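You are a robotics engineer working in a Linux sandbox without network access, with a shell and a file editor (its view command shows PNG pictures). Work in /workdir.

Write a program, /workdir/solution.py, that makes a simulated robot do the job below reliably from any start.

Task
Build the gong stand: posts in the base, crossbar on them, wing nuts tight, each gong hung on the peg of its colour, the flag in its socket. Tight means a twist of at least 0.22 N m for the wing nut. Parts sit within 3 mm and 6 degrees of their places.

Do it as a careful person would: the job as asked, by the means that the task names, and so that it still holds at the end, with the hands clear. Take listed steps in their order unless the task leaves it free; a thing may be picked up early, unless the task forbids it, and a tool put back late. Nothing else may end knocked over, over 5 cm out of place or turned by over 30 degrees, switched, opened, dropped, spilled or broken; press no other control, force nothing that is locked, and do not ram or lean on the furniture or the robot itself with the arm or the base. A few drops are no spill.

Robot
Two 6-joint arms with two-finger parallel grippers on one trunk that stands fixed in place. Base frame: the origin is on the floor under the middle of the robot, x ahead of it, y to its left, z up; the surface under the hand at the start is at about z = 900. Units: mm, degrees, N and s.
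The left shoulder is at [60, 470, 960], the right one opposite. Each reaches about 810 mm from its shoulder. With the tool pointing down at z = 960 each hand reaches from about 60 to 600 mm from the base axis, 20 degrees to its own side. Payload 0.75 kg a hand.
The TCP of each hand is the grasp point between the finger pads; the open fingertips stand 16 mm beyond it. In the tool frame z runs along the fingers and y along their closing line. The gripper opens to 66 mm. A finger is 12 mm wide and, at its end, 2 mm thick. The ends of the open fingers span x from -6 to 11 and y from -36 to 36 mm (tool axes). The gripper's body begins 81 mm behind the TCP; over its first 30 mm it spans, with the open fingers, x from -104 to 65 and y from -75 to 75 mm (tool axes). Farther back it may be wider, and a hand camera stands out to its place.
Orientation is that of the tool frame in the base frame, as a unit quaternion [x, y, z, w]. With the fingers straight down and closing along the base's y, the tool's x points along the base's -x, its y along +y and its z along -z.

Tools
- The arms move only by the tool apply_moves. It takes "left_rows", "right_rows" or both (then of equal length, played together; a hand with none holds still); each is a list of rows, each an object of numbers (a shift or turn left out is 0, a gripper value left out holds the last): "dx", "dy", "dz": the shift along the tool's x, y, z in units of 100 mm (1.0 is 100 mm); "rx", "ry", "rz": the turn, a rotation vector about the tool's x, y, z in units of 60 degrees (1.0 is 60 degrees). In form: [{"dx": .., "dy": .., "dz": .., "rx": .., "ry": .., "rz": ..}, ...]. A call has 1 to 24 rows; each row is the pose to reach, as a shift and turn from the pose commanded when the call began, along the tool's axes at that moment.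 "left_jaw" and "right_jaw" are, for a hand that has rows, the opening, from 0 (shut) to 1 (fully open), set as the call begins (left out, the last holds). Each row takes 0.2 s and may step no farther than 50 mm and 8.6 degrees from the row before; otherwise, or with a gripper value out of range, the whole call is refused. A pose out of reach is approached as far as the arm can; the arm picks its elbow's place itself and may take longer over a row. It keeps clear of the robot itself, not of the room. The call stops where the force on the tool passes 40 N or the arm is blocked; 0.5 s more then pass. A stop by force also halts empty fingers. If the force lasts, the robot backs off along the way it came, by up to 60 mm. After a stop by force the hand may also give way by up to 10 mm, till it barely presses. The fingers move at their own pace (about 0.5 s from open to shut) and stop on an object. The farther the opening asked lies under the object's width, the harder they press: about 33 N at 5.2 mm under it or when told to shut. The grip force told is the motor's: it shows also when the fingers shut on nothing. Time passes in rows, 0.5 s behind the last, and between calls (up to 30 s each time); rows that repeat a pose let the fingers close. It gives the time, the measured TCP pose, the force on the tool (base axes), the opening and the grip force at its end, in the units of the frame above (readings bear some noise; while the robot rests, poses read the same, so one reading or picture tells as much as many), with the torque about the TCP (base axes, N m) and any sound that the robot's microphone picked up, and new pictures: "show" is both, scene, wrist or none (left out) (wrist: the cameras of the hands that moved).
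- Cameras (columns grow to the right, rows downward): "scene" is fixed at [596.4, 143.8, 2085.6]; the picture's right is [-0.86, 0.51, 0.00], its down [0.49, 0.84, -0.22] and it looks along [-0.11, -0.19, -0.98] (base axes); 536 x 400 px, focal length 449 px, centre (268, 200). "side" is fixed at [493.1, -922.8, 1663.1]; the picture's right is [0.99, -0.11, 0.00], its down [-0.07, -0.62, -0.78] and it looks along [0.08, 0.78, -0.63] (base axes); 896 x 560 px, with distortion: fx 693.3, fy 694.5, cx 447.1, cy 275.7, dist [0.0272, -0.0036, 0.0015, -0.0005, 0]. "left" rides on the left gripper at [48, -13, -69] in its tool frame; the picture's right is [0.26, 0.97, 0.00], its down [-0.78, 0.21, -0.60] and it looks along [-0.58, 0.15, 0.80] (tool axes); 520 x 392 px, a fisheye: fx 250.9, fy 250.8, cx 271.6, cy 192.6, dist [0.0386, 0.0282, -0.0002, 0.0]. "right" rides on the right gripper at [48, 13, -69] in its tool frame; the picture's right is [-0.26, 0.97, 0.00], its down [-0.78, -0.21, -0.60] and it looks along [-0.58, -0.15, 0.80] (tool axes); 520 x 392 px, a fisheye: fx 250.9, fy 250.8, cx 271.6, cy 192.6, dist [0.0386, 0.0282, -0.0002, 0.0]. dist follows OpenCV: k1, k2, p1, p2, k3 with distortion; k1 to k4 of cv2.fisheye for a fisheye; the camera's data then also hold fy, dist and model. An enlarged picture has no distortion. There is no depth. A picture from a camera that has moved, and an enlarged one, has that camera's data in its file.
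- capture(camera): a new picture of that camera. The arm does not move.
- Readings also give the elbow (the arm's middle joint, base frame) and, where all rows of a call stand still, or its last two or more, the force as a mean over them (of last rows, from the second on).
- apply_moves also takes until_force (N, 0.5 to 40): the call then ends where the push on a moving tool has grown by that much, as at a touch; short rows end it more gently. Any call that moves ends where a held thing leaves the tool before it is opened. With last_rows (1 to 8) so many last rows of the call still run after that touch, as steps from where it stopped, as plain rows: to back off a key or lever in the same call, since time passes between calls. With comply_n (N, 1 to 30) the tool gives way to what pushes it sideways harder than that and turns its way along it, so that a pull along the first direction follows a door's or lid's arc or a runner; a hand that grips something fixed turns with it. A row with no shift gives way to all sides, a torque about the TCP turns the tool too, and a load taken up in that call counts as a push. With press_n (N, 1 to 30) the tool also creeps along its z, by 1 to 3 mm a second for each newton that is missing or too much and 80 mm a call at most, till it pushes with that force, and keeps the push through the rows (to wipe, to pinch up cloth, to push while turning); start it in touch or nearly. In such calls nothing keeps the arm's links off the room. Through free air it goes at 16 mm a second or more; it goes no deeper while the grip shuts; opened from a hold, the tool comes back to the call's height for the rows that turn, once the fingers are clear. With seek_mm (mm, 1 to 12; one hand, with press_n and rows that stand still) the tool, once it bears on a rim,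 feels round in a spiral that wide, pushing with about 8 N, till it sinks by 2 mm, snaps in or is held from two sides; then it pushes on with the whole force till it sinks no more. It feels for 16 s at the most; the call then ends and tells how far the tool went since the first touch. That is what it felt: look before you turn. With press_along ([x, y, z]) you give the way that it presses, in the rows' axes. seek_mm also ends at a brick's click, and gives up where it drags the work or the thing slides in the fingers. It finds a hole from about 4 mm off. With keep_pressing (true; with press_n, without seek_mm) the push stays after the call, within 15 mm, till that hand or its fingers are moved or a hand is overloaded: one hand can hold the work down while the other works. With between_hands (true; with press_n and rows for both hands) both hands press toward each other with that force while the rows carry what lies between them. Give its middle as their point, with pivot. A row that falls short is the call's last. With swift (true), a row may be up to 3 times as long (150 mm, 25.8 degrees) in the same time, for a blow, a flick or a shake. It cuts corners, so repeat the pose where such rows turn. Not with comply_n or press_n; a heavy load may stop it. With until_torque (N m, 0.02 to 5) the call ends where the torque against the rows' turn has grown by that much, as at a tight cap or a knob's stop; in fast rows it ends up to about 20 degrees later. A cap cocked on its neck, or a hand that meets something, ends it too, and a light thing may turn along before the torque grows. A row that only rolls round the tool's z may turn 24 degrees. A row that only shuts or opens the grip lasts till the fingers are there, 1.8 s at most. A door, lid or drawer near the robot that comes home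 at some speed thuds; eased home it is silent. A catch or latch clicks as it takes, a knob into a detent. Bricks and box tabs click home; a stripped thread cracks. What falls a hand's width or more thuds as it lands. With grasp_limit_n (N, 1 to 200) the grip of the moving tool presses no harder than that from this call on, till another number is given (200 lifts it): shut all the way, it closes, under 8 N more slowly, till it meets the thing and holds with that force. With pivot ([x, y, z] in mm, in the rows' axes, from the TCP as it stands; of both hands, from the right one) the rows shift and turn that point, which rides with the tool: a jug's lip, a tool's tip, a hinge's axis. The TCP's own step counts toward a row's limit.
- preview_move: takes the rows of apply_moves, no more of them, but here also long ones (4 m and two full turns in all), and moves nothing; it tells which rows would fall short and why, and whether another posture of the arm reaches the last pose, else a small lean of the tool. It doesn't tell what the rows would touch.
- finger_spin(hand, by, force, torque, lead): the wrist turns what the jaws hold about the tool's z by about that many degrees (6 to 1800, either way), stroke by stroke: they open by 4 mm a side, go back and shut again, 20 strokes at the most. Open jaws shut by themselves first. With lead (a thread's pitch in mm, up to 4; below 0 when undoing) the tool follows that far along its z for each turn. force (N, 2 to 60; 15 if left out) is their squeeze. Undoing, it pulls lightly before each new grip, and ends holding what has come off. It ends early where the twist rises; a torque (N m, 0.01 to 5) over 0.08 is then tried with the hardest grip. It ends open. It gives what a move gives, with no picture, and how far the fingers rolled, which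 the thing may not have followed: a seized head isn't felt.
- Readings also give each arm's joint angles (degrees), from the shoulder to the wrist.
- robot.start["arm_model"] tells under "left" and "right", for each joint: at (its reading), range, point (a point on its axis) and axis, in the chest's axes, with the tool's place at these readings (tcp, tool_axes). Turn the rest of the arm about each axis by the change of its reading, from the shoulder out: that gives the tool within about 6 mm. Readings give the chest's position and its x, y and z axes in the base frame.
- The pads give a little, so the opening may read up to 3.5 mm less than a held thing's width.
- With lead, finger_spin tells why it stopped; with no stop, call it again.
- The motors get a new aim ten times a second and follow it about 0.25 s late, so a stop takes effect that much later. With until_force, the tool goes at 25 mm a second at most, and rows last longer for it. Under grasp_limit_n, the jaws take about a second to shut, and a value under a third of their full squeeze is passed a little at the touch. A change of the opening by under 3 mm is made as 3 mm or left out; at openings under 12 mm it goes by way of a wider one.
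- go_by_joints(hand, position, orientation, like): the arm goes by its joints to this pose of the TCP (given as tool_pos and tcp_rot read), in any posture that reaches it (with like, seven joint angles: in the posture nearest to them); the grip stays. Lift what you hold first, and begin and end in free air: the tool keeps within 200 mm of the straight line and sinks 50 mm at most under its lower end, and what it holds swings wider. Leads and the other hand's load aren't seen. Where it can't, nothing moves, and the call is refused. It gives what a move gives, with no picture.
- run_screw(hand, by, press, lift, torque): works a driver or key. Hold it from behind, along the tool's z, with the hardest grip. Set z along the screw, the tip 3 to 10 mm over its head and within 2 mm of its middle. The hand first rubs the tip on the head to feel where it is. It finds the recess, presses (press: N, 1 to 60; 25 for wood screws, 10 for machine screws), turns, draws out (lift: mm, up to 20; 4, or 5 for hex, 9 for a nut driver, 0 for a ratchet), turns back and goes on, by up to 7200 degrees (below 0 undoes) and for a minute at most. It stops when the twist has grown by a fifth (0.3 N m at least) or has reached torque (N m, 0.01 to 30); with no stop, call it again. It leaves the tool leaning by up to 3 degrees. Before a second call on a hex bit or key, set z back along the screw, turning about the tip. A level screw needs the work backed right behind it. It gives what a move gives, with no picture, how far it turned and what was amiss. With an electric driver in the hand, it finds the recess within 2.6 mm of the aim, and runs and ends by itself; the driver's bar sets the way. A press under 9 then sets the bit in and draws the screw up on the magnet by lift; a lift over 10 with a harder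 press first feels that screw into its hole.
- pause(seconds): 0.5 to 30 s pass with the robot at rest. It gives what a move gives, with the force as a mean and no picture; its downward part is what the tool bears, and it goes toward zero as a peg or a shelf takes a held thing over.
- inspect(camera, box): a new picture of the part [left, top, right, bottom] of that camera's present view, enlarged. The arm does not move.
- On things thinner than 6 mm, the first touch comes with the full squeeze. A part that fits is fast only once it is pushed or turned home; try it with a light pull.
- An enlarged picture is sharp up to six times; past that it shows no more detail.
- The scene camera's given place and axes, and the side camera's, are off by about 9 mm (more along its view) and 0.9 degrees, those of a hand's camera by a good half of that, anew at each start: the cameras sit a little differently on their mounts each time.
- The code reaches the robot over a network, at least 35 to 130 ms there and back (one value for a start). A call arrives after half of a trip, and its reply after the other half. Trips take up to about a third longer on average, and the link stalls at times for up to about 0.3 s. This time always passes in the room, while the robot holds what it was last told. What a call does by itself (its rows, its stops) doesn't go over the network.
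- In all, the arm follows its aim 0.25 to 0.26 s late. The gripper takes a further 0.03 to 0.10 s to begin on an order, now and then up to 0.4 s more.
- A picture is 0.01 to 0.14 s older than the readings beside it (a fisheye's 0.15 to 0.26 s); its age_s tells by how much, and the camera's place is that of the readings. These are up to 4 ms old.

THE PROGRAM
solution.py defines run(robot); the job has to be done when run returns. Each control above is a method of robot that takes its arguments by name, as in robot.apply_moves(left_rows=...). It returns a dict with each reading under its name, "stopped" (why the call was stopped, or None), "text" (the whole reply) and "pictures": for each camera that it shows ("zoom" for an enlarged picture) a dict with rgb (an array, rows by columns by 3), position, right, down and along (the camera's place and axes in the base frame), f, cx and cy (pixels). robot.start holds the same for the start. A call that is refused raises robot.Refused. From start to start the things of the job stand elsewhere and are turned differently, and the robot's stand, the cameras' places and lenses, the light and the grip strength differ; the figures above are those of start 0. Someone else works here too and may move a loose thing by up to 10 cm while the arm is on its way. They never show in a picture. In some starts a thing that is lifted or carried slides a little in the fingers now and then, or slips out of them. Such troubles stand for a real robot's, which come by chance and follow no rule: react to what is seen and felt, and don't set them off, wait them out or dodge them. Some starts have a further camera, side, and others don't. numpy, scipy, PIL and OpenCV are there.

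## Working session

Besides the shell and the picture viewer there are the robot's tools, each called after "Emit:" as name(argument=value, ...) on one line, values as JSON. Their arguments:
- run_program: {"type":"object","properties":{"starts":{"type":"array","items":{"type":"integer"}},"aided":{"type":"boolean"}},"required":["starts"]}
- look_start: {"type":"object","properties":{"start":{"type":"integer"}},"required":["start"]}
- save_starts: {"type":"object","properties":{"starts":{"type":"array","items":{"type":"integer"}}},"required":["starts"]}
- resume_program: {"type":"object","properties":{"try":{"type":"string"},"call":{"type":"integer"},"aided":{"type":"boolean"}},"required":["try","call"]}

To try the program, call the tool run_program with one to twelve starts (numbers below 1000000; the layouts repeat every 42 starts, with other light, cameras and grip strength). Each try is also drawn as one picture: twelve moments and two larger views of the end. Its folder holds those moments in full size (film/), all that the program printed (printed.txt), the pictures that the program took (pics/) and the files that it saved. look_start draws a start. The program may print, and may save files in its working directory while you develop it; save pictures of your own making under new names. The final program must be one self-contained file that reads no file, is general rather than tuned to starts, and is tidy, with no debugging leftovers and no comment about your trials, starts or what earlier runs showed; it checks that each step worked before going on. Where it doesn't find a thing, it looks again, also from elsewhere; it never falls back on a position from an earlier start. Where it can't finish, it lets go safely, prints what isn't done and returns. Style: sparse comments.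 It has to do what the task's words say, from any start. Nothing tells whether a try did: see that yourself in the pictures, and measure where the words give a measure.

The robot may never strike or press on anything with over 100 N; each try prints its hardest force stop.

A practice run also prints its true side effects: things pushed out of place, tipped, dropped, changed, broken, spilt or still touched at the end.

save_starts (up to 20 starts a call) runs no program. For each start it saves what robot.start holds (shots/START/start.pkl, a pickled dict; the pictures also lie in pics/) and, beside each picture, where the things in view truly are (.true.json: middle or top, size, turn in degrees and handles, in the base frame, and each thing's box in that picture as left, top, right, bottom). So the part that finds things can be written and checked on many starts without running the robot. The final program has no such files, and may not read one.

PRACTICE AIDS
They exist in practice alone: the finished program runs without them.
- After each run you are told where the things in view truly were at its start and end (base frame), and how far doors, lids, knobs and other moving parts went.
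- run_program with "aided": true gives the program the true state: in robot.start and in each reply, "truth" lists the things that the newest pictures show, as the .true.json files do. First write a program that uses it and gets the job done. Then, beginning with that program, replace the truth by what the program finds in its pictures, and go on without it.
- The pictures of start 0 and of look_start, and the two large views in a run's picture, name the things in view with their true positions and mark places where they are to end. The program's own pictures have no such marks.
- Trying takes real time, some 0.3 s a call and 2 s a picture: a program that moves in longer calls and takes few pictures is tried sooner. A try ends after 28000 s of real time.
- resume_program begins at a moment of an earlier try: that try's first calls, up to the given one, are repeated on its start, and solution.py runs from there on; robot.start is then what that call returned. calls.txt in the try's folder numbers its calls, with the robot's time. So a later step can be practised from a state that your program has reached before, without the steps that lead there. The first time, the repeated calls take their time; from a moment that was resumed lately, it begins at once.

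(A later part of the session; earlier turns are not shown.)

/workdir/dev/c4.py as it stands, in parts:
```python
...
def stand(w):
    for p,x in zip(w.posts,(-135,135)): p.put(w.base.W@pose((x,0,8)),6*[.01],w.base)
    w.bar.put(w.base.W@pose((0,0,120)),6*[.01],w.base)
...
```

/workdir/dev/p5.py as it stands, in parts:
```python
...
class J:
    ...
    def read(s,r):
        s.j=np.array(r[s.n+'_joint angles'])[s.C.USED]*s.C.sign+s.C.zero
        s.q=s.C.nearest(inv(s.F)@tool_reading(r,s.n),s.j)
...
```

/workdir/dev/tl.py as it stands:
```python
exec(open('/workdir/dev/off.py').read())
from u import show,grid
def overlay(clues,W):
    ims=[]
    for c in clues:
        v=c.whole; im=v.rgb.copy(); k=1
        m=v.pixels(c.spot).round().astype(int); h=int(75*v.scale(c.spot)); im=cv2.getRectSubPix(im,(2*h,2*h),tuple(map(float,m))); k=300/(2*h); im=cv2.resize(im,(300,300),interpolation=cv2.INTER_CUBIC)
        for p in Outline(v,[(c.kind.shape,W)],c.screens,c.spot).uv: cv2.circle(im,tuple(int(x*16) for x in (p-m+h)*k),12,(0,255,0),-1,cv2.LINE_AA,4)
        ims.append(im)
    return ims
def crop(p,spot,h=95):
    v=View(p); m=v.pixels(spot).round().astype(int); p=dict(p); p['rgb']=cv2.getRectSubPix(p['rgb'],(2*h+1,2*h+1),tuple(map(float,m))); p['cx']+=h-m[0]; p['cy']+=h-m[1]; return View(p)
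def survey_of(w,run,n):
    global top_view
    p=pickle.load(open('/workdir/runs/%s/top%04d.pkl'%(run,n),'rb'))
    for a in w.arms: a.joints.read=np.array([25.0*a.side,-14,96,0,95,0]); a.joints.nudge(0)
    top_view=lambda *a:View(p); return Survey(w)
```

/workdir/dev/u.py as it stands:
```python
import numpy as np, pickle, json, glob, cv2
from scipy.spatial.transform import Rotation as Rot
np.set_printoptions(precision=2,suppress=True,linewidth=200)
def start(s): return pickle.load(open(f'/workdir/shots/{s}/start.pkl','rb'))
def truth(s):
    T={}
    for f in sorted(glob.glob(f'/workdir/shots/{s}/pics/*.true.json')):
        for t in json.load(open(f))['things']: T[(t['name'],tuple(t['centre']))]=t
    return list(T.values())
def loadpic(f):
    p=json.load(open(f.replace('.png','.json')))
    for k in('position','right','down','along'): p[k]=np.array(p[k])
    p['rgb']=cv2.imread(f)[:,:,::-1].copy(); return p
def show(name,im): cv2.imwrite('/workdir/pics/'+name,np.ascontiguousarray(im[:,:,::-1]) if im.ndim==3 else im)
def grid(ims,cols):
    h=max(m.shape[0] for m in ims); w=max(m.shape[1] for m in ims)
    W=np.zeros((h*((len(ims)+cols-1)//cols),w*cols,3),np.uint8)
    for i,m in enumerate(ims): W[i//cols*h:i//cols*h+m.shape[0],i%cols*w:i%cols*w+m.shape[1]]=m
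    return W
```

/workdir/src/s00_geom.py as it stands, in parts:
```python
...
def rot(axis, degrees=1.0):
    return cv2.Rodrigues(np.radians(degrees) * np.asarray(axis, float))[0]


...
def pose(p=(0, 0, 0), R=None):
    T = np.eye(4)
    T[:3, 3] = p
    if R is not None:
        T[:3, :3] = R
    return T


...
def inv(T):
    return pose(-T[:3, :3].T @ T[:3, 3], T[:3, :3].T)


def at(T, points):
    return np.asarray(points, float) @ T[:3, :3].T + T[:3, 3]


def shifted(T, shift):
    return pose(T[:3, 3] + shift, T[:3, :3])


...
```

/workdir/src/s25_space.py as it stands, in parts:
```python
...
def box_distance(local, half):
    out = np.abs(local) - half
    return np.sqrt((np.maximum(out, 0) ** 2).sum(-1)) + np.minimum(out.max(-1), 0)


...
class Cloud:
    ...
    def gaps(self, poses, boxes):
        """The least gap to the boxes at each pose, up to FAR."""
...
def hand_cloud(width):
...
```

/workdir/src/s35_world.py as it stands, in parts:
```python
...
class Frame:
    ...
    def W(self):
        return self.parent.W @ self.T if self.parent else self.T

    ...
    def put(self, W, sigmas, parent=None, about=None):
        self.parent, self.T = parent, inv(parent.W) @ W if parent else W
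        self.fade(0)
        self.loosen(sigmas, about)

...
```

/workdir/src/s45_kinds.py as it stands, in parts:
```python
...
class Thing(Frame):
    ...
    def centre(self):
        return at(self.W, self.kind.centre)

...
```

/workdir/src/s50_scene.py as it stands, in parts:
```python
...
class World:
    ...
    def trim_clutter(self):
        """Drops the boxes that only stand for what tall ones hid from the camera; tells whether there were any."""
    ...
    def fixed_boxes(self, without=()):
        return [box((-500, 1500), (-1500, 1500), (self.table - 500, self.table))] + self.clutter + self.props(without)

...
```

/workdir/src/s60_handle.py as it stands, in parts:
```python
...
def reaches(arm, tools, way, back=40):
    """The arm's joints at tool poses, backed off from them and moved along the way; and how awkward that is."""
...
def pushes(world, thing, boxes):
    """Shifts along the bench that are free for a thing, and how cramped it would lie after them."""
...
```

Emit:
run_program(starts=[128,129,130,131,132,133,134,135])

```text
start 128: the program ran to its end; ended at 1795 s after 1072 calls; force stops 0; side effects: none; picture: runs/043_start128/film.png
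truly, at the start (base frame, mm): gong stand base middle [553.0, 12.0, 917.0], turned -89.0 degrees; square post middle [487.0, -220.0, 974.0], turned -85.0 degrees; square post middle [491.0, -270.0, 974.0], turned -85.0 degrees; white gong middle [482.0, 308.0, 942.0], turned -102.0 degrees; yellow gong middle [544.0, 235.0, 940.0], turned -102.0 degrees; orange gong middle [569.0, 348.0, 938.0], turned -102.0 degrees; red gong middle [494.0, 364.0, 936.0], turned -102.0 degrees; green gong middle [556.0, 292.0, 935.0], turned -102.0 degrees; blue gong middle [470.0, 251.0, 933.0], turned -102.0 degrees; crossbar middle [457.0, 7.0, 914.0], turned 96.0 degrees; wind flag middle [497.0, -336.0, 942.0], turned -85.0 degrees; wing nut middle [529.0, -397.0, 908.0], turned 9.0 degrees; wing nut middle [384.0, -268.0, 908.0], turned 135.0 degrees; post holder middle [491.0, -270.0, 912.0], turned -85.0 degrees; empty rifle magazine middle [675.0, 685.0, 927.0], turned -78.0 degrees; wax tin lid middle [675.0, -120.0, 919.0], turned -90.0 degrees
truly, at the end (base frame, mm): gong stand base middle [502.0, 8.0, 917.0], turned -96.0 degrees; square post middle [515.0, 142.0, 977.0], turned -8.0 degrees; square post middle [489.0, -127.0, 977.0], turned -98.0 degrees; white gong middle [486.0, 112.0, 1003.0], turned -95.0 degrees; yellow gong middle [483.0, 65.0, 1005.0], turned -95.0 degrees; orange gong middle [477.0, 23.0, 1007.0], turned -95.0 degrees; red gong middle [473.0, -17.0, 1009.0], turned -95.0 degrees; green gong middle [470.0, -55.0, 1011.0], turned 84.0 degrees; blue gong middle [467.0, -92.0, 1012.0], turned -95.0 degrees; crossbar middle [488.0, 10.0, 1034.0], turned -95.0 degrees; wind flag middle [514.0, 0.0, 1071.0], turned -35.0 degrees; wing nut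 middle [488.0, -127.0, 1045.0], turned 142.0 degrees; wing nut middle [514.0, 142.0, 1045.0], turned 47.0 degrees; slotted gong holder middle [518.0, 301.0, 908.0], turned -102.0 degrees; post holder middle [491.0, -271.0, 912.0], turned -85.0 degrees; hex key middle [675.0, 580.0, 902.0], turned -70.0 degrees
truly, parts that move: top store unit drawer slides from 0 (shut) to 475 (open) mm: 0 at the start, 0 to 0 on the way, 0 at the end; kitchen scale tare button slides from 0 (shut) to 2 (open) mm: -0 at the start, -0 to -0 on the way, -0 at the end
The gong stand is built.
troubles [('Slipped the crossbar slipped from the right ', 1), ('Slipped the white gong slipped from the left', 1)] sim 1795.3
calls 1072 real 2404

start 129: the program ran to its end; ended at 1774 s after 1026 calls; force stops 0; side effects: none; picture: runs/043_start129/film.png
truly, at the start (base frame, mm): gong stand base middle [517.0, -34.0, 917.0], turned -91.0 degrees; square post middle [523.0, -243.0, 974.0], turned -92.0 degrees; square post middle [522.0, -293.0, 974.0], turned -92.0 degrees; white gong middle [433.0, 279.0, 942.0], turned -108.0 degrees; yellow gong middle [488.0, 200.0, 940.0], turned -108.0 degrees; orange gong middle [523.0, 311.0, 938.0], turned -108.0 degrees; red gong middle [451.0, 334.0, 936.0], turned -108.0 degrees; green gong middle [505.0, 256.0, 935.0], turned -108.0 degrees; blue gong middle [415.0, 224.0, 933.0], turned -108.0 degrees; crossbar middle [405.0, -113.0, 914.0], turned -78.0 degrees; wind flag middle [519.0, -360.0, 942.0], turned -92.0 degrees; wing nut middle [488.0, -415.0, 908.0], turned 19.0 degrees; wing nut middle [442.0, -326.0, 908.0], turned 9.0 degrees; slotted gong holder middle [469.0, 267.0, 908.0], turned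 -108.0 degrees; post holder middle [522.0, -293.0, 912.0], turned -92.0 degrees; wax tin lid middle [625.0, -170.0, 919.0], turned -90.0 degrees
truly, at the end (base frame, mm): gong stand base middle [494.0, -34.0, 917.0], turned -83.0 degrees; square post middle [478.0, 101.0, 977.0], turned 4.0 degrees; square post middle [509.0, -168.0, 977.0], turned -176.0 degrees; white gong middle [455.0, 65.0, 1003.0], turned -83.0 degrees; yellow gong middle [462.0, 18.0, 1005.0], turned -83.0 degrees; orange gong middle [468.0, -24.0, 1007.0], turned -83.0 degrees; red gong middle [472.0, -64.0, 1009.0], turned 96.0 degrees; green gong middle [477.0, -102.0, 1011.0], turned 96.0 degrees; blue gong middle [481.0, -139.0, 1012.0], turned -83.0 degrees; crossbar middle [481.0, -35.0, 1034.0], turned -83.0 degrees; wind flag middle [495.0, -51.0, 1070.0], turned -83.0 degrees; wing nut middle [509.0, -168.0, 1045.0], turned 151.0 degrees; wing nut middle [478.0, 101.0, 1045.0], turned 107.0 degrees; empty rifle magazine middle [625.0, 635.0, 927.0], turned -78.0 degrees; hex key middle [625.0, 530.0, 902.0], turned -70.0 degrees; slotted gong holder middle [468.0, 268.0, 908.0], turned -108.0 degrees
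truly, parts that move: top store unit drawer slides from 0 (shut) to 475 (open) mm: 0 at the start, 0 to 0 on the way, 0 at the end; kitchen scale tare button slides from 0 (shut) to 2 (open) mm: -0 at the start, -0 to -0 on the way, -0 at the end
The gong stand is built.
troubles [] sim 1774.3
calls 1026 real 2418

start 130: the program ran to its end; ended at 1788 s after 1033 calls; force stops 0; side effects: none; picture: runs/043_start130/film.png
truly, at the start (base frame, mm): gong stand base middle [553.0, 44.0, 917.0], turned -81.0 degrees; square post middle [520.0, -178.0, 974.0], turned -67.0 degrees; square post middle [540.0, -224.0, 974.0], turned -67.0 degrees; white gong middle [451.0, 367.0, 942.0], turned -74.0 degrees; yellow gong middle [540.0, 332.0, 940.0], turned -74.0 degrees; orange gong middle [508.0, 444.0, 938.0], turned -74.0 degrees; red gong middle [435.0, 423.0, 936.0], turned -74.0 degrees; green gong middle [524.0, 388.0, 935.0], turned -74.0 degrees; blue gong middle [467.0, 311.0, 933.0], turned -74.0 degrees; crossbar middle [452.0, 60.0, 914.0], turned -90.0 degrees; wind flag middle [566.0, -285.0, 942.0], turned -67.0 degrees; wing nut middle [415.0, -258.0, 908.0], turned -129.0 degrees; wing nut middle [434.0, -126.0, 908.0], turned 23.0 degrees; slotted gong holder middle [488.0, 378.0, 908.0], turned -74.0 degrees
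truly, at the end (base frame, mm): gong stand base middle [505.0, 19.0, 917.0], turned -100.0 degrees; square post middle [528.0, 152.0, 977.0], turned 78.0 degrees; square post middle [481.0, -114.0, 977.0], turned 167.0 degrees; white gong middle [497.0, 124.0, 1003.0], turned -100.0 degrees; yellow gong middle [490.0, 78.0, 1005.0], turned -99.0 degrees; orange gong middle [483.0, 35.0, 1007.0], turned -100.0 degrees; red gong middle [476.0, -4.0, 1009.0], turned -100.0 degrees; green gong middle [470.0, -41.0, 1011.0], turned -100.0 degrees; blue gong middle [463.0, -78.0, 1012.0], turned -99.0 degrees; crossbar middle [492.0, 22.0, 1034.0], turned -100.0 degrees; wind flag middle [519.0, 17.0, 1071.0], turned -10.0 degrees; wing nut middle [481.0, -114.0, 1045.0], turned 124.0 degrees; wing nut middle [528.0, 153.0, 1045.0], turned 78.0 degrees; slotted gong holder middle [487.0, 378.0, 908.0], turned -75.0 degrees; hex key middle [675.0, 630.0, 902.0], turned -70.0 degrees
truly, parts that move: top store unit drawer slides from 0 (shut) to 475 (open) mm: 0 at the start, 0 to 0 on the way, 0 at the end
The gong stand is built.
troubles [('Lost the wing nut is not where it was though', 1), ('Slipped the orange gong slipped from the lef', 1)] sim 1787.9
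calls 1033 real 2411

start 131: the program ran to its end; ended at 1883 s after 1093 calls; force stops 0; side effects: none; picture: runs/043_start131/film.png
truly, at the start (base frame, mm): gong stand base middle [508.0, -78.0, 917.0], turned 91.0 degrees; square post middle [529.0, -340.0, 974.0], turned -85.0 degrees; square post middle [533.0, -390.0, 974.0], turned -85.0 degrees; white gong middle [423.0, 219.0, 942.0], turned -112.0 degrees; yellow gong middle [471.0, 136.0, 940.0], turned -112.0 degrees; orange gong middle [515.0, 243.0, 938.0], turned -112.0 degrees; red gong middle [445.0, 272.0, 936.0], turned -112.0 degrees; green gong middle [493.0, 190.0, 935.0], turned -112.0 degrees; blue gong middle [401.0, 165.0, 933.0], turned -112.0 degrees; crossbar middle [391.0, -175.0, 914.0], turned -86.0 degrees; wind flag middle [539.0, -456.0, 942.0], turned -85.0 degrees; wing nut middle [491.0, -271.0, 908.0], turned 161.0 degrees; wing nut middle [435.0, -434.0, 908.0], turned -112.0 degrees; slotted gong holder middle [458.0, 204.0, 908.0], turned -112.0 degrees; post holder middle [533.0, -390.0, 912.0], turned -85.0 degrees; wax tin lid middle [625.0, -220.0, 919.0], turned -90.0 degrees
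truly, at the end (base frame, mm): gong stand base middle [467.0, -76.0, 917.0], turned 106.0 degrees; square post middle [429.0, 53.0, 977.0], turned 13.0 degrees; square post middle [504.0, -206.0, 977.0], turned -76.0 degrees; white gong middle [414.0, 14.0, 1003.0], turned -74.0 degrees; yellow gong middle [426.0, -32.0, 1005.0], turned 106.0 degrees; orange gong middle [438.0, -73.0, 1007.0], turned 107.0 degrees; red gong middle [451.0, -111.0, 1009.0], turned 106.0 degrees; green gong middle [461.0, -147.0, 1011.0], turned 106.0 degrees; blue gong middle [471.0, -183.0, 1012.0], turned 106.0 degrees; crossbar middle [454.0, -81.0, 1034.0], turned -74.0 degrees; wind flag middle [471.0, -92.0, 1071.0], turned -74.0 degrees; wing nut middle [429.0, 53.0, 1045.0], turned 104.0 degrees; wing nut middle [504.0, -206.0, 1045.0], turned 160.0 degrees; post holder middle [533.0, -391.0, 912.0], turned -85.0 degrees; empty rifle magazine middle [625.0, 585.0, 927.0], turned -78.0 degrees; hex key middle [625.0, 480.0, 902.0], turned -70.0 degrees
The gong stand is built.
troubles [] sim 1883.4
calls 1093 real 2559

start 132: the program ran to its end; ended at 1831 s after 1073 calls; force stops 0; side effects: none; picture: runs/043_start132/film.png
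truly, at the start (base frame, mm): gong stand base middle [565.0, 10.0, 917.0], turned -90.0 degrees; square post middle [561.0, -251.0, 974.0], turned -108.0 degrees; square post middle [546.0, -298.0, 974.0], turned -108.0 degrees; white gong middle [479.0, 326.0, 942.0], turned -115.0 degrees; yellow gong middle [524.0, 241.0, 940.0], turned -115.0 degrees; orange gong middle [573.0, 346.0, 938.0], turned -115.0 degrees; red gong middle [504.0, 378.0, 936.0], turned -115.0 degrees; green gong middle [548.0, 294.0, 935.0], turned -115.0 degrees; blue gong middle [455.0, 273.0, 933.0], turned -115.0 degrees; crossbar middle [453.0, 11.0, 914.0], turned 86.0 degrees; wind flag middle [526.0, -362.0, 942.0], turned -108.0 degrees; wing nut middle [450.0, -384.0, 908.0], turned -131.0 degrees; wing nut middle [464.0, -316.0, 908.0], turned -39.0 degrees; slotted gong holder middle [514.0, 310.0, 908.0], turned -115.0 degrees
truly, at the end (base frame, mm): gong stand base middle [498.0, 4.0, 917.0], turned -95.0 degrees; square post middle [509.0, 139.0, 977.0], turned -97.0 degrees; square post middle [488.0, -131.0, 977.0], turned -97.0 degrees; white gong middle [481.0, 108.0, 1003.0], turned -95.0 degrees; yellow gong middle [478.0, 61.0, 1005.0], turned -94.0 degrees; orange gong middle [475.0, 18.0, 1007.0], turned -95.0 degrees; red gong middle [471.0, -21.0, 1009.0], turned -94.0 degrees; green gong middle [469.0, -59.0, 1011.0], turned 85.0 degrees; blue gong middle [465.0, -96.0, 1012.0], turned -95.0 degrees; crossbar middle [485.0, 6.0, 1034.0], turned -94.0 degrees; wind flag middle [498.0, -11.0, 1071.0], turned -94.0 degrees; wing nut middle [487.0, -131.0, 1045.0], turned 146.0 degrees; wing nut middle [509.0, 139.0, 1045.0], turned 83.0 degrees; slotted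 gong holder middle [513.0, 310.0, 908.0], turned -115.0 degrees; post holder middle [547.0, -300.0, 912.0], turned -107.0 degrees; hex key middle [675.0, 580.0, 902.0], turned -70.0 degrees
truly, parts that move: top store unit drawer slides from 0 (shut) to 475 (open) mm: 0 at the start, 0 to 0 on the way, 0 at the end; kitchen scale tare button slides from 0 (shut) to 2 (open) mm: -0 at the start, -0 to -0 on the way, -0 at the end
The gong stand is built.
troubles [('Slipped the post slipped from the right hand', 1)] sim 1831.0
calls 1073 real 2478

start 133: the program ran to its end; ended at 784 s after 385 calls; force stops 0; side effects: none; picture: runs/043_start133/film.png
truly, at the start (base frame, mm): gong stand base middle [541.0, 8.0, 917.0], turned -93.0 degrees; square post middle [530.0, -251.0, 974.0], turned -65.0 degrees; square post middle [552.0, -296.0, 974.0], turned -65.0 degrees; white gong middle [495.0, 313.0, 942.0], turned -95.0 degrees; yellow gong middle [566.0, 248.0, 940.0], turned -95.0 degrees; orange gong middle [576.0, 363.0, 938.0], turned -95.0 degrees; red gong middle [501.0, 370.0, 936.0], turned -95.0 degrees; green gong middle [571.0, 306.0, 935.0], turned -95.0 degrees; blue gong middle [490.0, 255.0, 933.0], turned -95.0 degrees; crossbar middle [452.0, 10.0, 914.0], turned -90.0 degrees; wind flag middle [580.0, -356.0, 942.0], turned -65.0 degrees; wing nut middle [416.0, -196.0, 908.0], turned -168.0 degrees; wing nut middle [392.0, -102.0, 908.0], turned 74.0 degrees; slotted gong holder middle [533.0, 309.0, 908.0], turned -95.0 degrees; post holder middle [552.0, -296.0, 912.0], turned -65.0 degrees; wax tin lid middle [675.0, -120.0, 919.0], turned -90.0 degrees
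truly, at the end (base frame, mm): gong stand base middle [540.0, 8.0, 917.0], turned -93.0 degrees; square post middle [549.0, 142.0, 977.0], turned 177.0 degrees; square post middle [532.0, -127.0, 977.0], turned -4.0 degrees; white gong middle [495.0, 313.0, 942.0], turned -95.0 degrees; yellow gong middle [566.0, 248.0, 940.0], turned -95.0 degrees; orange gong middle [576.0, 363.0, 938.0], turned -95.0 degrees; red gong middle [501.0, 370.0, 936.0], turned -95.0 degrees; green gong middle [571.0, 306.0, 935.0], turned -95.0 degrees; blue gong middle [490.0, 255.0, 933.0], turned -95.0 degrees; crossbar middle [527.0, 9.0, 1034.0], turned -93.0 degrees; wind flag middle [580.0, -356.0, 942.0], turned -64.0 degrees; wing nut middle [532.0, -127.0, 1051.0], turned 177.0 degrees; wing nut middle [549.0, 181.0, 911.0], turned -121.0 degrees; slotted gong holder middle [533.0, 309.0, 908.0], turned -95.0 degrees; post holder middle [551.0, -297.0, 912.0], turned -64.0 degrees; hex key middle [675.0, 580.0, 902.0], turned -70.0 degrees
truly, parts that move: top store unit drawer slides from 0 (shut) to 475 (open) mm: 0 at the start, 0 to 0 on the way, 0 at the end
Gave up: no hand gets at the wing nut.
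Not done: a wing nut on its stud, a wing nut tight, a wing nut tight, the blue gong on its peg, the white gong on its peg, the red gong on its peg, the yellow gong on its peg, the green gong on its peg, the orange gong on its peg, the flag in its socket.
troubles [('Slipped the wing nut slipped from the left h', 1), ('Trouble no hand gets at the wing nut rake<ra', 8)] sim 783.5
calls 385 real 993

start 134: the program ran to its end; ended at 1714 s after 961 calls; force stops 0; side effects: none; picture: runs/043_start134/film.png
truly, at the start (base frame, mm): gong stand base middle [424.0, -53.0, 917.0], turned -88.0 degrees; square post middle [412.0, -309.0, 974.0], turned -88.0 degrees; square post middle [413.0, -359.0, 974.0], turned -88.0 degrees; white gong middle [338.0, 289.0, 942.0], turned -110.0 degrees; yellow gong middle [390.0, 209.0, 940.0], turned -110.0 degrees; orange gong middle [429.0, 318.0, 938.0], turned -110.0 degrees; red gong middle [357.0, 344.0, 936.0], turned -110.0 degrees; green gong middle [409.0, 263.0, 935.0], turned -110.0 degrees; blue gong middle [318.0, 234.0, 933.0], turned -110.0 degrees; crossbar middle [299.0, -90.0, 914.0], turned 77.0 degrees; wind flag middle [416.0, -426.0, 942.0], turned -88.0 degrees; wing nut middle [277.0, -283.0, 908.0], turned -66.0 degrees; wing nut middle [481.0, -297.0, 908.0], turned -46.0 degrees; slotted gong holder middle [374.0, 276.0, 908.0], turned -110.0 degrees; wax tin lid middle [525.0, -170.0, 919.0], turned -90.0 degrees; paste wax tin middle [525.0, -170.0, 910.0], turned -90.0 degrees
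truly, at the end (base frame, mm): gong stand base middle [424.0, -53.0, 917.0], turned -88.0 degrees; square post middle [418.0, 82.0, 977.0], turned -1.0 degrees; square post middle [429.0, -188.0, 977.0], turned -91.0 degrees; white gong middle [396.0, 48.0, 1003.0], turned -87.0 degrees; yellow gong middle [398.0, 1.0, 1005.0], turned -87.0 degrees; orange gong middle [398.0, -42.0, 1007.0], turned -88.0 degrees; red gong middle [401.0, -82.0, 1009.0], turned 92.0 degrees; green gong middle [402.0, -120.0, 1011.0], turned 92.0 degrees; blue gong middle [404.0, -157.0, 1012.0], turned -88.0 degrees; crossbar middle [411.0, -53.0, 1034.0], turned -88.0 degrees; wind flag middle [424.0, -67.0, 1071.0], turned -88.0 degrees; wing nut middle [418.0, 82.0, 1045.0], turned 85.0 degrees; wing nut middle [429.0, -188.0, 1045.0], turned 146.0 degrees; post holder middle [413.0, -360.0, 912.0], turned -88.0 degrees; empty rifle magazine middle [525.0, 635.0, 927.0], turned -78.0 degrees; hex key middle [525.0, 530.0, 902.0], turned -70.0 degrees
truly, parts that move: kitchen scale tare button slides from 0 (shut) to 2 (open) mm: -0 at the start, -0 to -0 on the way, -0 at the end
The gong stand is built.
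troubles [] sim 1714.3
calls 961 real 2373

start 135: the program ran to its end; ended at 1667 s after 990 calls; force stops 0; side effects: none; picture: runs/043_start135/film.png
truly, at the start (base frame, mm): gong stand base middle [510.0, -7.0, 917.0], turned -90.0 degrees; square post middle [519.0, -201.0, 974.0], turned -90.0 degrees; square post middle [519.0, -251.0, 974.0], turned -90.0 degrees; white gong middle [401.0, 327.0, 942.0], turned -106.0 degrees; yellow gong middle [458.0, 250.0, 940.0], turned -106.0 degrees; orange gong middle [490.0, 362.0, 938.0], turned -106.0 degrees; red gong middle [417.0, 383.0, 936.0], turned -106.0 degrees; green gong middle [474.0, 306.0, 935.0], turned -106.0 degrees; blue gong middle [385.0, 272.0, 933.0], turned -106.0 degrees; crossbar middle [402.0, 37.0, 914.0], turned -97.0 degrees; wind flag middle [518.0, -318.0, 942.0], turned -90.0 degrees; wing nut middle [584.0, -315.0, 908.0], turned -88.0 degrees; wing nut middle [445.0, -264.0, 908.0], turned 84.0 degrees; slotted gong holder middle [437.0, 317.0, 908.0], turned -106.0 degrees
truly, at the end (base frame, mm): gong stand base middle [488.0, 49.0, 917.0], turned -98.0 degrees; square post middle [506.0, 182.0, 977.0], turned 80.0 degrees; square post middle [470.0, -85.0, 977.0], turned -101.0 degrees; white gong middle [477.0, 153.0, 1003.0], turned -97.0 degrees; yellow gong middle [470.0, 107.0, 1005.0], turned -97.0 degrees; orange gong middle [464.0, 64.0, 1007.0], turned -97.0 degrees; red gong middle [461.0, 24.0, 1009.0], turned -97.0 degrees; green gong middle [454.0, -13.0, 1011.0], turned -97.0 degrees; blue gong middle [450.0, -50.0, 1012.0], turned -97.0 degrees; crossbar middle [475.0, 51.0, 1034.0], turned -97.0 degrees; wind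 flag middle [503.0, 47.0, 1071.0], turned -8.0 degrees; wing nut middle [470.0, -85.0, 1045.0], turned 155.0 degrees; wing nut middle [506.0, 182.0, 1045.0], turned 95.0 degrees; slotted gong holder middle [437.0, 317.0, 908.0], turned -106.0 degrees; hex key middle [625.0, 580.0, 902.0], turned -70.0 degrees; empty rifle magazine middle [625.0, 685.0, 927.0], turned -78.0 degrees
truly, parts that move: kitchen scale tare button slides from 0 (shut) to 2 (open) mm: -0 at the start, -0 to -0 on the way, -0 at the end
The gong stand is built.
troubles [('Lost the base is not where it was thought to', 1)] sim 1666.8
calls 990 real 2294
```

```bash
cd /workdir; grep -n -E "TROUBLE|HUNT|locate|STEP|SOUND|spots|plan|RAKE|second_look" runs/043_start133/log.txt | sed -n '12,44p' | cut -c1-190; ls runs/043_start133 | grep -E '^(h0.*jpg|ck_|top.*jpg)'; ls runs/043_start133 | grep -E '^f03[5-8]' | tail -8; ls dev
```

```text
256:[264 471/526] STEP 3 a wing nut on its stud
257:[264 471/535] plan 8.8s wing nut ('right', 6.2, array([ 0., -1., -0.]), array([ 0., 10., 22.])) ('right', 6.2, array([ 0., -1., -0.]), array([ 0., 10., 22.]))
262:[279 501/567] plan 12.3s wing nut ('right', 0.0, array([ 0., -1.,  0.]), array([ 0., 11., 23.])) ('right', 3.7, array([ 0., -1.,  0.]), array([ 0., 11., 23.]))
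267:[289 525/600] plan 9.3s wing nut ('left', 21.9, array([ 0. , -0.7, -0.7]), array([ 0.,  6., 30.])) ('left', 20.4, array([ 0. , -0.7, -0.7]), array([ 0.,  6., 30.]))
272:[305 560/636] plan 12.9s wing nut ('left', 0.0, array([ 0. , -0.7, -0.7]), array([-1.,  9., 32.])) ('left', 8.4, array([ 0. , -0.7, -0.7]), array([-1.,  9., 32.]))
274:[308 584/665] TROUBLE Slipped the wing nut slipped from the left hand review<send<_send2<_send4<play<follow<travel<go<enter<start_nut<attempt 
275:[308 584/665] STEP 3 a wing nut on its stud
284:[316 602/683] second_look 9.4s  wing nut False [ 541.  134. 1048.]
286:[329 602/694] spots scene wing nut [ 508.   67. 1054.] [[541.0, 170.0, 912.0], [508.0, 67.0, 919.0], [497.0, 106.0, 912.0], [505.0, 207.0, 912.0]]
287:[334 622/714] HUNT 0.55 9s [541. 170. 912.] [544. 172. 910.] [-0.  0.  1.]
290:[337 638/724] second_look 10.3s  wing nut True [544. 172. 910.]
291:[337 638/724] locate 41.7s  wing nut  None [544. 172. 911.]
293:[337 638/730] plan 6.0s wing nut
294:[337 638/736] plan 5.6s wing nut
295:[337 638/748] plan 11.7s wing nut
296:[337 638/755] plan 7.1s wing nut
297:[337 638/756] RAKE wing nut [544. 172. 911.]
298:[337 638/758] TROUBLE Trouble no hand gets at the wing nut rake<rake<move_out<bring<fetch<start_nut<attempt 
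299:[337 638/758] STEP 3 a wing nut on its stud
300:[337 638/764] plan 5.8s wing nut
301:[337 638/768] plan 4.0s wing nut
302:[337 638/768] RAKE wing nut [544. 172. 911.]
303:[337 638/771] TROUBLE Trouble no hand gets at the wing nut rake<rake<move_out<bring<fetch<start_nut<attempt 
304:[337 638/771] STEP 4 a wing nut on its stud
305:[337 638/780] plan 9.2s wing nut ('right', 7.3, array([ 0., -1., -0.]), array([ 0., 10., 14.])) ('right', 3.1, array([ 0., -1., -0.]), array([ 0., 10., 14.]))
310:[350 686/820] plan 4.3s wing nut ('right', 0.0, array([ 0., -1.,  0.]), array([-0.,  9., 13.])) ('right', 2.7, array([ 0., -1.,  0.]), array([-0.,  9., 13.]))
351:[380 736/896] STEP 3 a wing nut on its stud
352:[380 736/901] plan 4.4s wing nut
353:[380 736/905] plan 4.3s wing nut
354:[380 736/905] RAKE wing nut [543. 173. 911.]
355:[380 736/908] TROUBLE Trouble no hand gets at the wing nut rake<rake<move_out<bring<fetch<start_nut<attempt 
356:[380 736/908] STEP 3 a wing nut on its stud
357:[380 736/912] plan 4.2s wing nut
ck_0.pkl
ck_1.pkl
ck_2.pkl
ck_3.pkl
h0334.jpg
top0019.jpg
top0329.jpg
f0374_left_post.jpg
f0374_left_wing_nut.jpg
f0379_right_crossbar.jpg
f0379_right_post.jpg
f0379_right_wing_nut.jpg
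f0380_left_crossbar.jpg
f0380_left_post.jpg
f0380_left_wing_nut.jpg
a1.py
a10.py
a11.py
a12.py
a13.py
a14.py
a15.py
a16.py
a17.py
a18.py
a19.py
a2.py
a20.py
a21.py
a3.py
a4.py
a5.py
a6.py
a7.py
a8.py
a9.py
b1.py
b2.py
build.py
bundle.py
c1.py
c2.py
c3.py
c4.py
cal.py
cal.sh
cal2.pkl
cal2.py
dbg.py
dims0.pkl
e1.py
e10.py
e11.py
e2.py
e20.py
e3.py
e4.py
e5.py
e6.py
e7.py
e8.py
e9.py
ed.py
f1.py
h.py
kin.py
kinsim.py
lib.py
lint.py
log7.pkl
m.png
m1.py
m2.py
mont.py
n1.py
n2.py
off.py
p2.py
p3.py
p4.py
p5.py
p6.py
pj.py
probe_lib.py
r1.py
res.py
rk.py
rk2.py
rk3.py
roc.py
rp.py
src_028
st.py
t1.py
t10.py
t11.py
t12.py
t13.py
t2.py
t3.py
t4.py
t5.py
t6.py
t7.py
t8.py
t9.py
tl.py
tr.sh
tw.py
tw2.py
u.py
```

```bash
cd /workdir; grep -n -E "TROUBLE|draw_near|locate|STEP 5|STEP 6|refind|SOUND" runs/043_start135/log.txt | cut -c1-190; cat src/s25_space.py; sed -n 40,80p dev/kinsim.py | cut -c1-240
```

```text
120:[97 221/253] TROUBLE Lost the base is not where it was thought to be look<enter<set_post<attempt 
124:[115 227/272] locate 14.6s  base  None [506.  51. 917.]
125:[115 227/272] refind 18.8s  base None [506.  51. 917.]
347:[388 670/832] STEP 5 a wing nut tight
392:[524 908/1166] STEP 6 a wing nut tight
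401:[540 932/1198] draw_near 32.0s right post None [462. -82. 977.]
# ---------------------------------------------------------------- clearance

def box(x, y, z, T=np.eye(4)):
    low, high = np.array([x, y, z], float).T
    return T @ pose((low + high) / 2), (high - low) / 2


def skin(boxes, step):
    """Points on the faces of boxes."""
    points = []
    for T, half in boxes:
        grid = box_points(*(np.linspace(-h, h, int(np.ceil(2 * h / step)) + 1) for h in half))
        points.append(at(T, grid[(np.abs(grid) > half - 1e-6).any(1)]))
    return np.vstack(points)


def box_distance(local, half):
    out = np.abs(local) - half
    return np.sqrt((np.maximum(out, 0) ** 2).sum(-1)) + np.minimum(out.max(-1), 0)


def placed_boxes(boxes, T):
    return [(T @ B, half) for B, half in boxes]


class Cloud:
    """Surface points, each with the room that it asks for, in bunches that speed up the test against boxes."""

    FAR = 15.0

    def __init__(self, points, radius):
        bunches, todo = [], [np.c_[points, np.broadcast_to(radius, len(points))]]
        while todo:
            p = todo.pop()
            if len(p) <= 24:
                bunches.append(np.resize(p, (24, 4)))
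            else:
                todo += np.array_split(p[p[:, np.ptp(p[:, :3], axis=0).argmax()].argsort()], 2)
        self.bunches = np.array(bunches)
        self.centres = self.bunches[..., :3].mean(1)
        self.bounds = (np.linalg.norm(self.bunches[..., :3] - self.centres[:, None], axis=2)
                       + self.bunches[..., 3]).max(1)

    def gaps(self, poses, boxes):
        """The least gap to the boxes at each pose, up to FAR."""
        poses = np.reshape(poses, (-1, 4, 4))
        gaps = np.full(len(poses), self.FAR)
        if not boxes or not len(poses):
            return gaps
        halves = np.array([half for _, half in boxes])
        local = np.linalg.inv(np.array([T for T, _ in boxes])) @ poses[:, None]
        middle = self.centres.mean(0)
        whole = (np.linalg.norm(self.centres - middle, axis=1) + self.bounds).max()
        m, b = np.nonzero(box_distance(local[..., :3, :3] @ middle + local[..., :3, 3], halves) < whole + self.FAR)
        R, t = local[m, b, :3, :3].swapaxes(1, 2), local[m, b, None, :3, 3]
        k, g = np.nonzero(box_distance(self.centres @ R + t, halves[b, None]) < self.bounds + self.FAR)
        near = box_distance(self.bunches[g, :, :3] @ R[k] + t[k], halves[b[k], None]) - self.bunches[g, :, 3]
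        np.minimum.at(gaps, m[k], near.min(1))
        return gaps


HAND = [box((-30, 32), (-76, 76), (-100, -80)), box((-26, 26), (-28, 28), (-225, -100)),
        box((-23, 23), (-22, 22), (-14, 14), pose((-81, 0, -111), rot(Y, 25))),
        box((-62, -26), (-16, 16), (-140, -108)), box((32, 68), (-26, 26), (-94, -60))]
FOREARM = [box((-45, 45), (-45, 45), (-40, 310))]
FOREARM_CLOUD = Cloud(np.outer(np.arange(-20, 311, 22), Z), 48)
# Rows of z, least and most x, inner and outer y of a finger
FINGER = np.array([(16, -.3, 9.4, 0, 2.6), (-25, -14.8, 17.8, 3.8, 20), (-43, -21, 31, 5, 30),
                   (-60, -27, 35, 6, 33), (-80, -27, 35, 7, 33)])
FINGER_LEVELS = np.array([16, 12.5, 9, 5, 1, -4, -10, -17, -25, -34, -43, -52, -61, -70, -80])


def finger_section(z):
    return [np.interp(-z, -FINGER[:, 0], FINGER[:, k]) for k in range(1, 5)]


def hand_boxes(width):
    boxes = list(HAND)
    for front, back in zip(FINGER_LEVELS[::2], FINGER_LEVELS[2::2]):
        x0, x1, _, outer = finger_section(.3 * front + .7 * back)
        y = width / 2 + np.array([finger_section(front)[2], outer])
        boxes += [box((x0, x1), y, (back, front)), box((x0, x1), -y[::-1], (back, front))]
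    return boxes


@functools.lru_cache(None)
def hand_cloud(width):
    points = [skin(HAND, 13)]
    for z in FINGER_LEVELS:
        x0, x1, inner, outer = finger_section(z)
        for side in (-1, 1):
            points.append(box_points(np.linspace(x0, x1, 4 if z > -20 else 6),
                                     side * (width / 2 + np.linspace(inner, outer, 2 if z > 0 else 3)), [z]))
    points = np.vstack(points)
    return Cloud(points, np.interp(points[:, 2], (-80, -25, 12, 16), (5, 2, 0, -.8)))
    v=w.whole['scene']
    for t in 2*[w.base,w.bar,w.gong_holder,w.post_holder]:
        t.loosen((.5,.5,.1,.1,.1,.5)); _obs(w,v,'scene',t,least=.35)
    v.T=w.cameras['scene'].W
    World.picture=lambda *a,**k:v
    global top_view
    def tv(world,camera):
        (x0,x1),(y0,y1)=AREA; x,y=np.meshgrid(np.arange(x0,x1),np.arange(y1,y0,-1)); uv=v.pixels(np.dstack([x,y,np.full(x.shape,900.)])); eye=v.T[:3,3]
        return View(dict(rgb=np.clip(v.sample(uv),1,255)*v.inside(uv,0)[...,None],f=eye[2]-900,position=eye,cx=eye[0]-x0+.5,cy=y1-eye[1]+.5,right=X,down=-Y,along=-Z))
    top_view=tv; sv=Survey(w); w.rim=sv.outline()
    own=[t for t in w.things]
    w.clutter=[b for b in sv.clutter() if b[0][0,3]>w.base.centre[0]+30 and min(t.kind.cloud.gaps(t.W,[b])[0] for t in own)>8]
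    World.picture=lambda *a,**k:None
    clear_view(w)
    return w
LINES=[]
def log(*a): LINES.append(' '.join(str(np.round(x,2)) if isinstance(x,(np.ndarray,float)) else str(x) for x in a))
def job(w,tag,k0=0):
    if not hasattr(w,'first') or w.first is None: w.first=None; w.rim=np.r_[w.rim,[(1,0,-w.base.centre[0]-35)]]
    b0=w.base.W.copy(); out=[]; t0=time.time(); ROWS[0]=0; STROKES.clear()
    global TRIES; TRIES=3; ORDER.clear(); LINES.clear(); failed=False
    try: build(w,stages_of(w))
    except Exception as e: failed=True; checkpoint(w,'%s_fail'%tag); LINES.append('TROUBLE '+repr(e))
    for l in LINES:
        if l.startswith('STEP'): out.append(l.split()[1])
        for key,c in (('pass_to','h'),('put_down','r'),('draw_near','d'),('RAKE','k')):
            if l.startswith(key): out[-1]+=c
        if l.startswith('TROUBLE'): out[-1]+='['+l[16:230 if 'BUG' in l else 70]+']'
    if failed: out.append('FAIL')
    print(tag,' '.join(o for o in out if not o.isdigit()),'| cpu %.0f move %.0f base %.0f %.0f'%(time.time()-t0,ROWS[0]*.2,norm((w.base.W-b0)[:3,3]),angle(w.base.W[:3,0],b0[:3,0])),flush=True)
if __name__=='__main__':
    for s in sys.argv[1:]:
        job(ck(s,'0') if '_' in s else world_of(int(s)),s)
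```

```bash
cd /workdir; python3 dev/mont.py dev/m.png 3 420 runs/043_start133/h0334.jpg $(ls runs/043_start133/f0336* runs/043_start133/f0337* 2>/dev/null | head -2) runs/043_start133/top0329.jpg; cat dev/mont.py; cat dev/n2.py | cut -c1-240; cat dev/off.py | cut -c1-200
```

```text
import sys
from PIL import Image, ImageDraw
# usage: mont.py out cols width files...
out, cols, w = sys.argv[1], int(sys.argv[2]), int(sys.argv[3])
ims=[Image.open(f).convert('RGB') for f in sys.argv[4:]]
ims=[m.resize((w,int(m.height*w/m.width)),Image.LANCZOS) for m in ims]
h=max(m.height for m in ims)
rows=(len(ims)+cols-1)//cols
W=Image.new('RGB',(w*cols,h*rows))
for i,m in enumerate(ims):
    d=ImageDraw.Draw(m); d.text((2,2),sys.argv[4+i].split('/')[-1],fill=(255,255,0))
    W.paste(m,((i%cols)*w,(i//cols)*h))
W.save(out)
exec(open('/workdir/dev/n1.py').read().split("if __name__")[0])
rng=np.random.default_rng(int(sys.argv[2])); mode=sys.argv[1]
_holds=holds; CACHE={}
def holds(arm,poses,*a,**k):
    if len(poses)<20: return _holds(arm,poses,*a,**k)
    key=(arm.name,poses[0][1,3].round())
    if key not in CACHE: CACHE[key]=_holds(arm,poses,*a,**k)
    return CACHE[key]
class Done(Exception): pass
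def _sj(*a,**k): raise Done
Arm.set_jaw=_sj
for run in sys.argv[3:]:
    w=ck(run,'3'); CACHE.clear(); n=w.nuts[0]; w.nuts[1].found=False; cl=list(w.clutter); out=[]; H=w.post_holder; bx=w.base.centre[0]
    full=w.rim[:-1]
    for k in range(10):
        while 1:
            w.clutter=list(cl); w.trim_clutter(); boxes=w.fixed_boxes([n])[1:]
            if mode=='lay':
                p=np.r_[H.centre[:2]+rng.uniform((-30,-150),(130,130)),908]; need=38
            else: p=np.r_[w.base.centre[:2]+rng.uniform((-150,-230),(60,230)),908]; need=12
            if mode=='lay' and p[0]>bx+80: continue
            if min(box_distance(at(inv(T),p),h) for T,h in boxes)>need and -(full[:,:2]@p[:2]+full[:,2]).max()>10: break
        w.clutter=list(cl); lie(n,p[:2],rng.uniform(0,360),rng.choice([0,21,-21,0]),908.5)
        if mode!='lay' and rng.random()<.4: n.put(pose((*p[:2],900),rot(Z,rng.uniform(0,360)))@n.kind.rests[3],6*[.3])
        G=goals_of(w,int(rng.integers(2))); r='a' if _plan(w,n,*G,12) else 'b' if _plan(w,n,*G,6) else ''
        if not r:
            w.trim_clutter(); r='c' if _plan(w,n,*G,12) or _plan(w,n,*G,6) else ''
        if not r:
            s=len(counts(w,n,0,6)[0])
            try: _rake(w,n)
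            except Done: r='RAKE'
            except Trouble: r='NONE'
            r+='%d(%d,%d)'%(s,*(p-(H.centre if mode=='lay' else w.base.centre))[:2])
        out.append(r)
    print(run,round(bx),*out,flush=True)
import sys; sys.path.insert(0,'/workdir/dev'); exec(open('/workdir/dev/lib.py').read())
import os; os.makedirs('/tmp/off',exist_ok=True); os.chdir('/tmp/off')
exec(open('/workdir/dev/h.py').read())
def ck(run,tag): return restore(None,glob.glob('/workdir/runs/%s*/ck_%s.pkl'%(run,tag))[0])[0]
def log(*a): print(*[np.round(x,2) if isinstance(x,(np.ndarray,float)) else x for x in a])
```

View /workdir/dev/m.png

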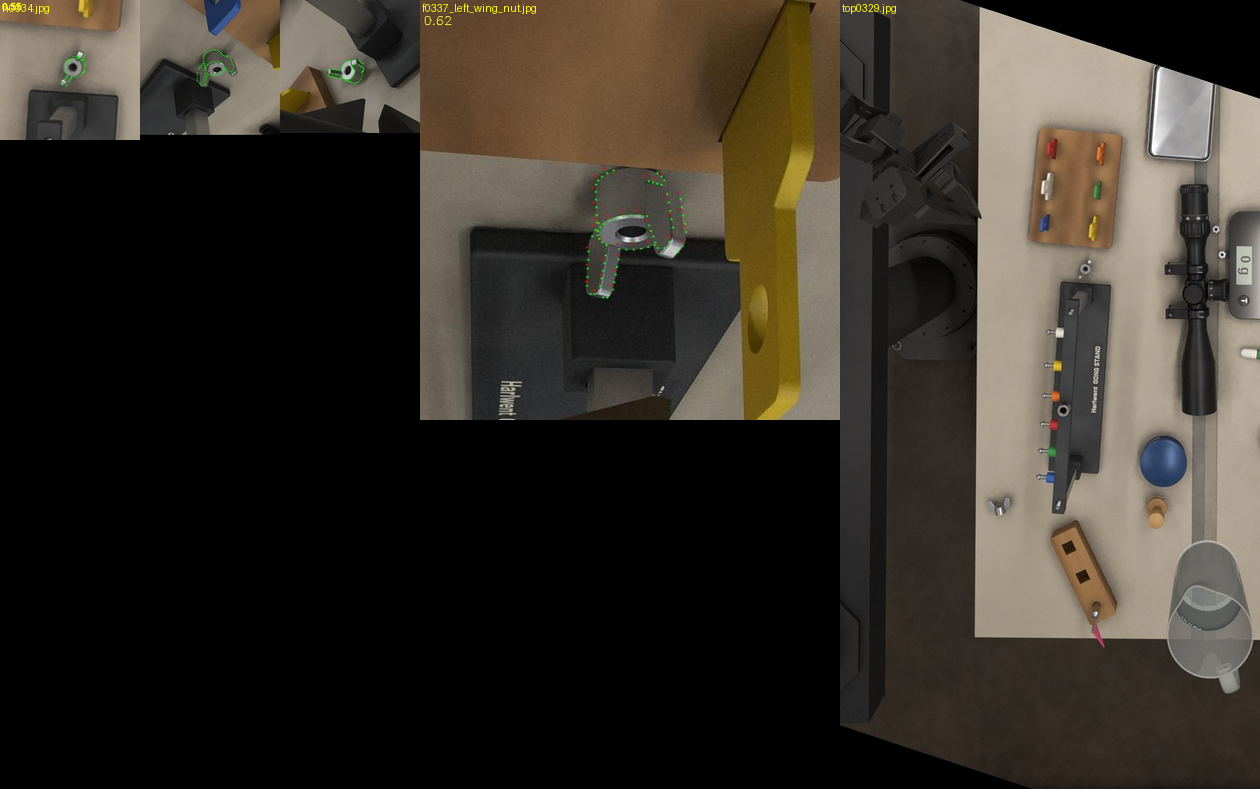

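```bash
cd /workdir/dev; export OMP_NUM_THREADS=1 OPENBLAS_NUM_THREADS=1 PYTHONPATH=.:$PYTHONPATH; cat n1.py | cut -c1-260; cat lib.py | head -30 | cut -c1-200; cat build.py; cat > n3.py <<'E'
exec(open('/workdir/dev/n1.py').read().split("if __name__")[0])
w=ck('043_start133','3'); n=w.nuts[0]
print(w.base.centre.round(),w.gong_holder.centre.round(),[a.stand[:3,3].round() for a in w.arms])
n.put(pose((544,172,900),rot(Z,-121)),6*[.3]); w.trim_clutter()
boxes=w.fixed_boxes([n])
sh,c=pushes(w,n,boxes[1:]); print(len(sh),sh.round()[:20].tolist(),c.round()[:20])
print('gap',n.kind.cloud.gaps(shifted(n.W,2*Z),boxes[1:]))
for th in w.things:
    if th is not n and th.found: print(th.name,n.kind.cloud.gaps(n.W,th.boxes).round(1),end='; ')
print('clutter',n.kind.cloud.gaps(n.W,w.clutter), [(T[:3,3].round().tolist(),h.round().tolist()) for T,h in w.clutter if box_distance(at(inv(T),n.centre),h)<70])
for arm in w.arms:
    tools=np.array([n.W@g.T for g in n.kind.grips]); both,cost=reaches(arm,tools,35*Z); ok=np.isfinite(cost).any(1)
    for play in (12,6,3):
        g=np.array([hand_cloud(round(gr.width+play)).gaps(T,boxes)[0] for gr,T in zip(n.kind.grips,tools)])
        print(arm.name,play,'reach',ok.sum(),'free',(g>.5).sum(),'both',(ok&(g>.5)).sum(),'best',np.sort(g[ok])[-3:].round(1) if ok.any() else None)
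E
python3 n3.py 2>&1 | cut -c1-700
```

```text
# random nut places: can they be taken?
exec(open('/workdir/dev/tl.py').read())
_plan=plan.__closure__[[c.cell_contents.__name__ if callable(c.cell_contents) else '' for c in plan.__closure__].index('plan')].cell_contents
def lie(n,xy,yaw,roll,z=908.3): 
    W=pose((*xy,z),rot(Z,yaw)@rot(X,90)@rot(Z,roll))@pose((0,0,-11.3)); n.put(W,6*[.3]); n.attach(None); n.found=True; n.mounted=False
def goals_of(w,k):
    return [w.posts[k].W@p for p in turned(132*Z,15)],(6+headroom(w.nuts[0]))*Z,35*Z,lambda W:0
def counts(w,n,k,play=PLAY):
    boxes=w.fixed_boxes([n]); g,way,lift,su=goals_of(w,k)
    s=[h for a in w.arms for h in holds(a,[n.W],lift,n.kind.grips,boxes,play)]
    e=[h for a in w.arms for h in holds(a,g,way,n.kind.grips,boxes,6)]
    return sorted(s,key=COST),sorted(e,key=COST)
def d(h): return (h.arm.name[0],round(h.cost),round(h.grip.width),h.grip.T[:3,2].round(1).tolist())
if __name__=='__main__':
    w=ck('031_start25','3'); n=max(w.nuts,key=lambda n:n.centre[1]); clear_view(w) if 0 else 0
    for yaw in range(0,360,45):
      for roll in (30,0):
        lie(n,(393,-105),yaw,roll); s,e=counts(w,n,0); t=time.time(); p=_plan(w,n,*goals_of(w,0),PLAY)
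        print(yaw,roll,len(s),len(e),p and [d(h) for h in p],'%.0fs'%(time.time()-t))
    print([d(h) for h in e]); print(w.posts[0].W[:3,3],w.posts[1].W[:3,3])
import glob as _g, os as _os
for _f in sorted(_g.glob('/workdir/src/s*.py')):
    exec(compile(open(_f).read(),_f,'exec'))
from u import start, truth, loadpic, show, grid, pickle, json, glob
def draw(view,placed,others=(),k=2,col=(0,255,0),im=None,crop=None):
    im=cv2.resize(view.rgb,None,fx=k,fy=k,interpolation=cv2.INTER_CUBIC) if im is None else im
    o=Outline(view,placed,others,np.zeros(3))
    for p,n,s in zip(o.uv,o.normal,o.sign):
        c=(p+.5)*k-.5; t=n[::-1]*(1,-1)*1.5
        cv2.line(im,tuple(int(x*16) for x in c-t),tuple(int(x*16) for x in c+t),col,1,cv2.LINE_AA,4)
        if s and crop=='sign': cv2.line(im,tuple(int(x*16) for x in c),tuple(int(x*16) for x in c+n*s*4),(255,0,0),1,cv2.LINE_AA,4)
    return im
def rays(v,uv):
    d=(np.asarray(uv,float)-v.centre)/v.focal
    if v.dist is None: p=np.concatenate([d,np.ones_like(d[...,:1])],-1)
    else:
        b=np.linalg.norm(d,axis=-1,keepdims=True); t=b.copy()
        for _ in range(12): t=b/(1+sum(k*t**(2*i+2) for i,k in enumerate(v.dist)))
        p=np.concatenate([d/b*np.sin(t),np.cos(t)],-1)
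    return unit(p)@v.T[:3,:3].T
def tool_of(d,h): return pose(d[h+'_tool_pos'],Rotation.from_quat(d[h+'_tcp_rot']).as_matrix())
import sys,glob
# usage: build.py [extra files...]  -> solution.py
src=[open(f).read().strip('\n') for f in sorted(glob.glob('/workdir/src/s*.py'))+sys.argv[1:]]
open('/workdir/solution.py','w').write('\n\n\n'.join(src)+'\n')
[532.  -1. 917.] [528. 301. 908.] [array([ 60., 470., 960.]), array([  60., -470.,  960.])]
8 [[-21.0, 21.0, 0.0], [-26.0, 15.0, 0.0], [-29.0, 8.0, 0.0], [-48.0, 13.0, 0.0], [-72.0, 19.0, 0.0], [-30.0, 0.0, 0.0], [-50.0, 0.0, 0.0], [-75.0, 0.0, 0.0]] [-13. -19. -23. -29. -24. -14. -26. -36.]
gap [7.04]
base [7.]; crossbar [15.]; flag [15.]; gong holder [15.]; post holder [15.]; post [13.9]; post [15.]; wing nut [15.]; white gong [15.]; yellow gong [15.]; orange gong [15.]; red gong [15.]; green gong [15.]; blue gong [15.]; clutter [15.] []
left 12 reach 304 free 0 both 0 best [-3.5 -3.4 -1.9]
left 6 reach 304 free 0 both 0 best [-3.7 -2.6 -2.2]
left 3 reach 304 free 0 both 0 best [-2.6 -2.4 -1.3]
right 12 reach 0 free 0 both 0 best None
right 6 reach 0 free 0 both 0 best None
right 3 reach 0 free 0 both 0 best None
```

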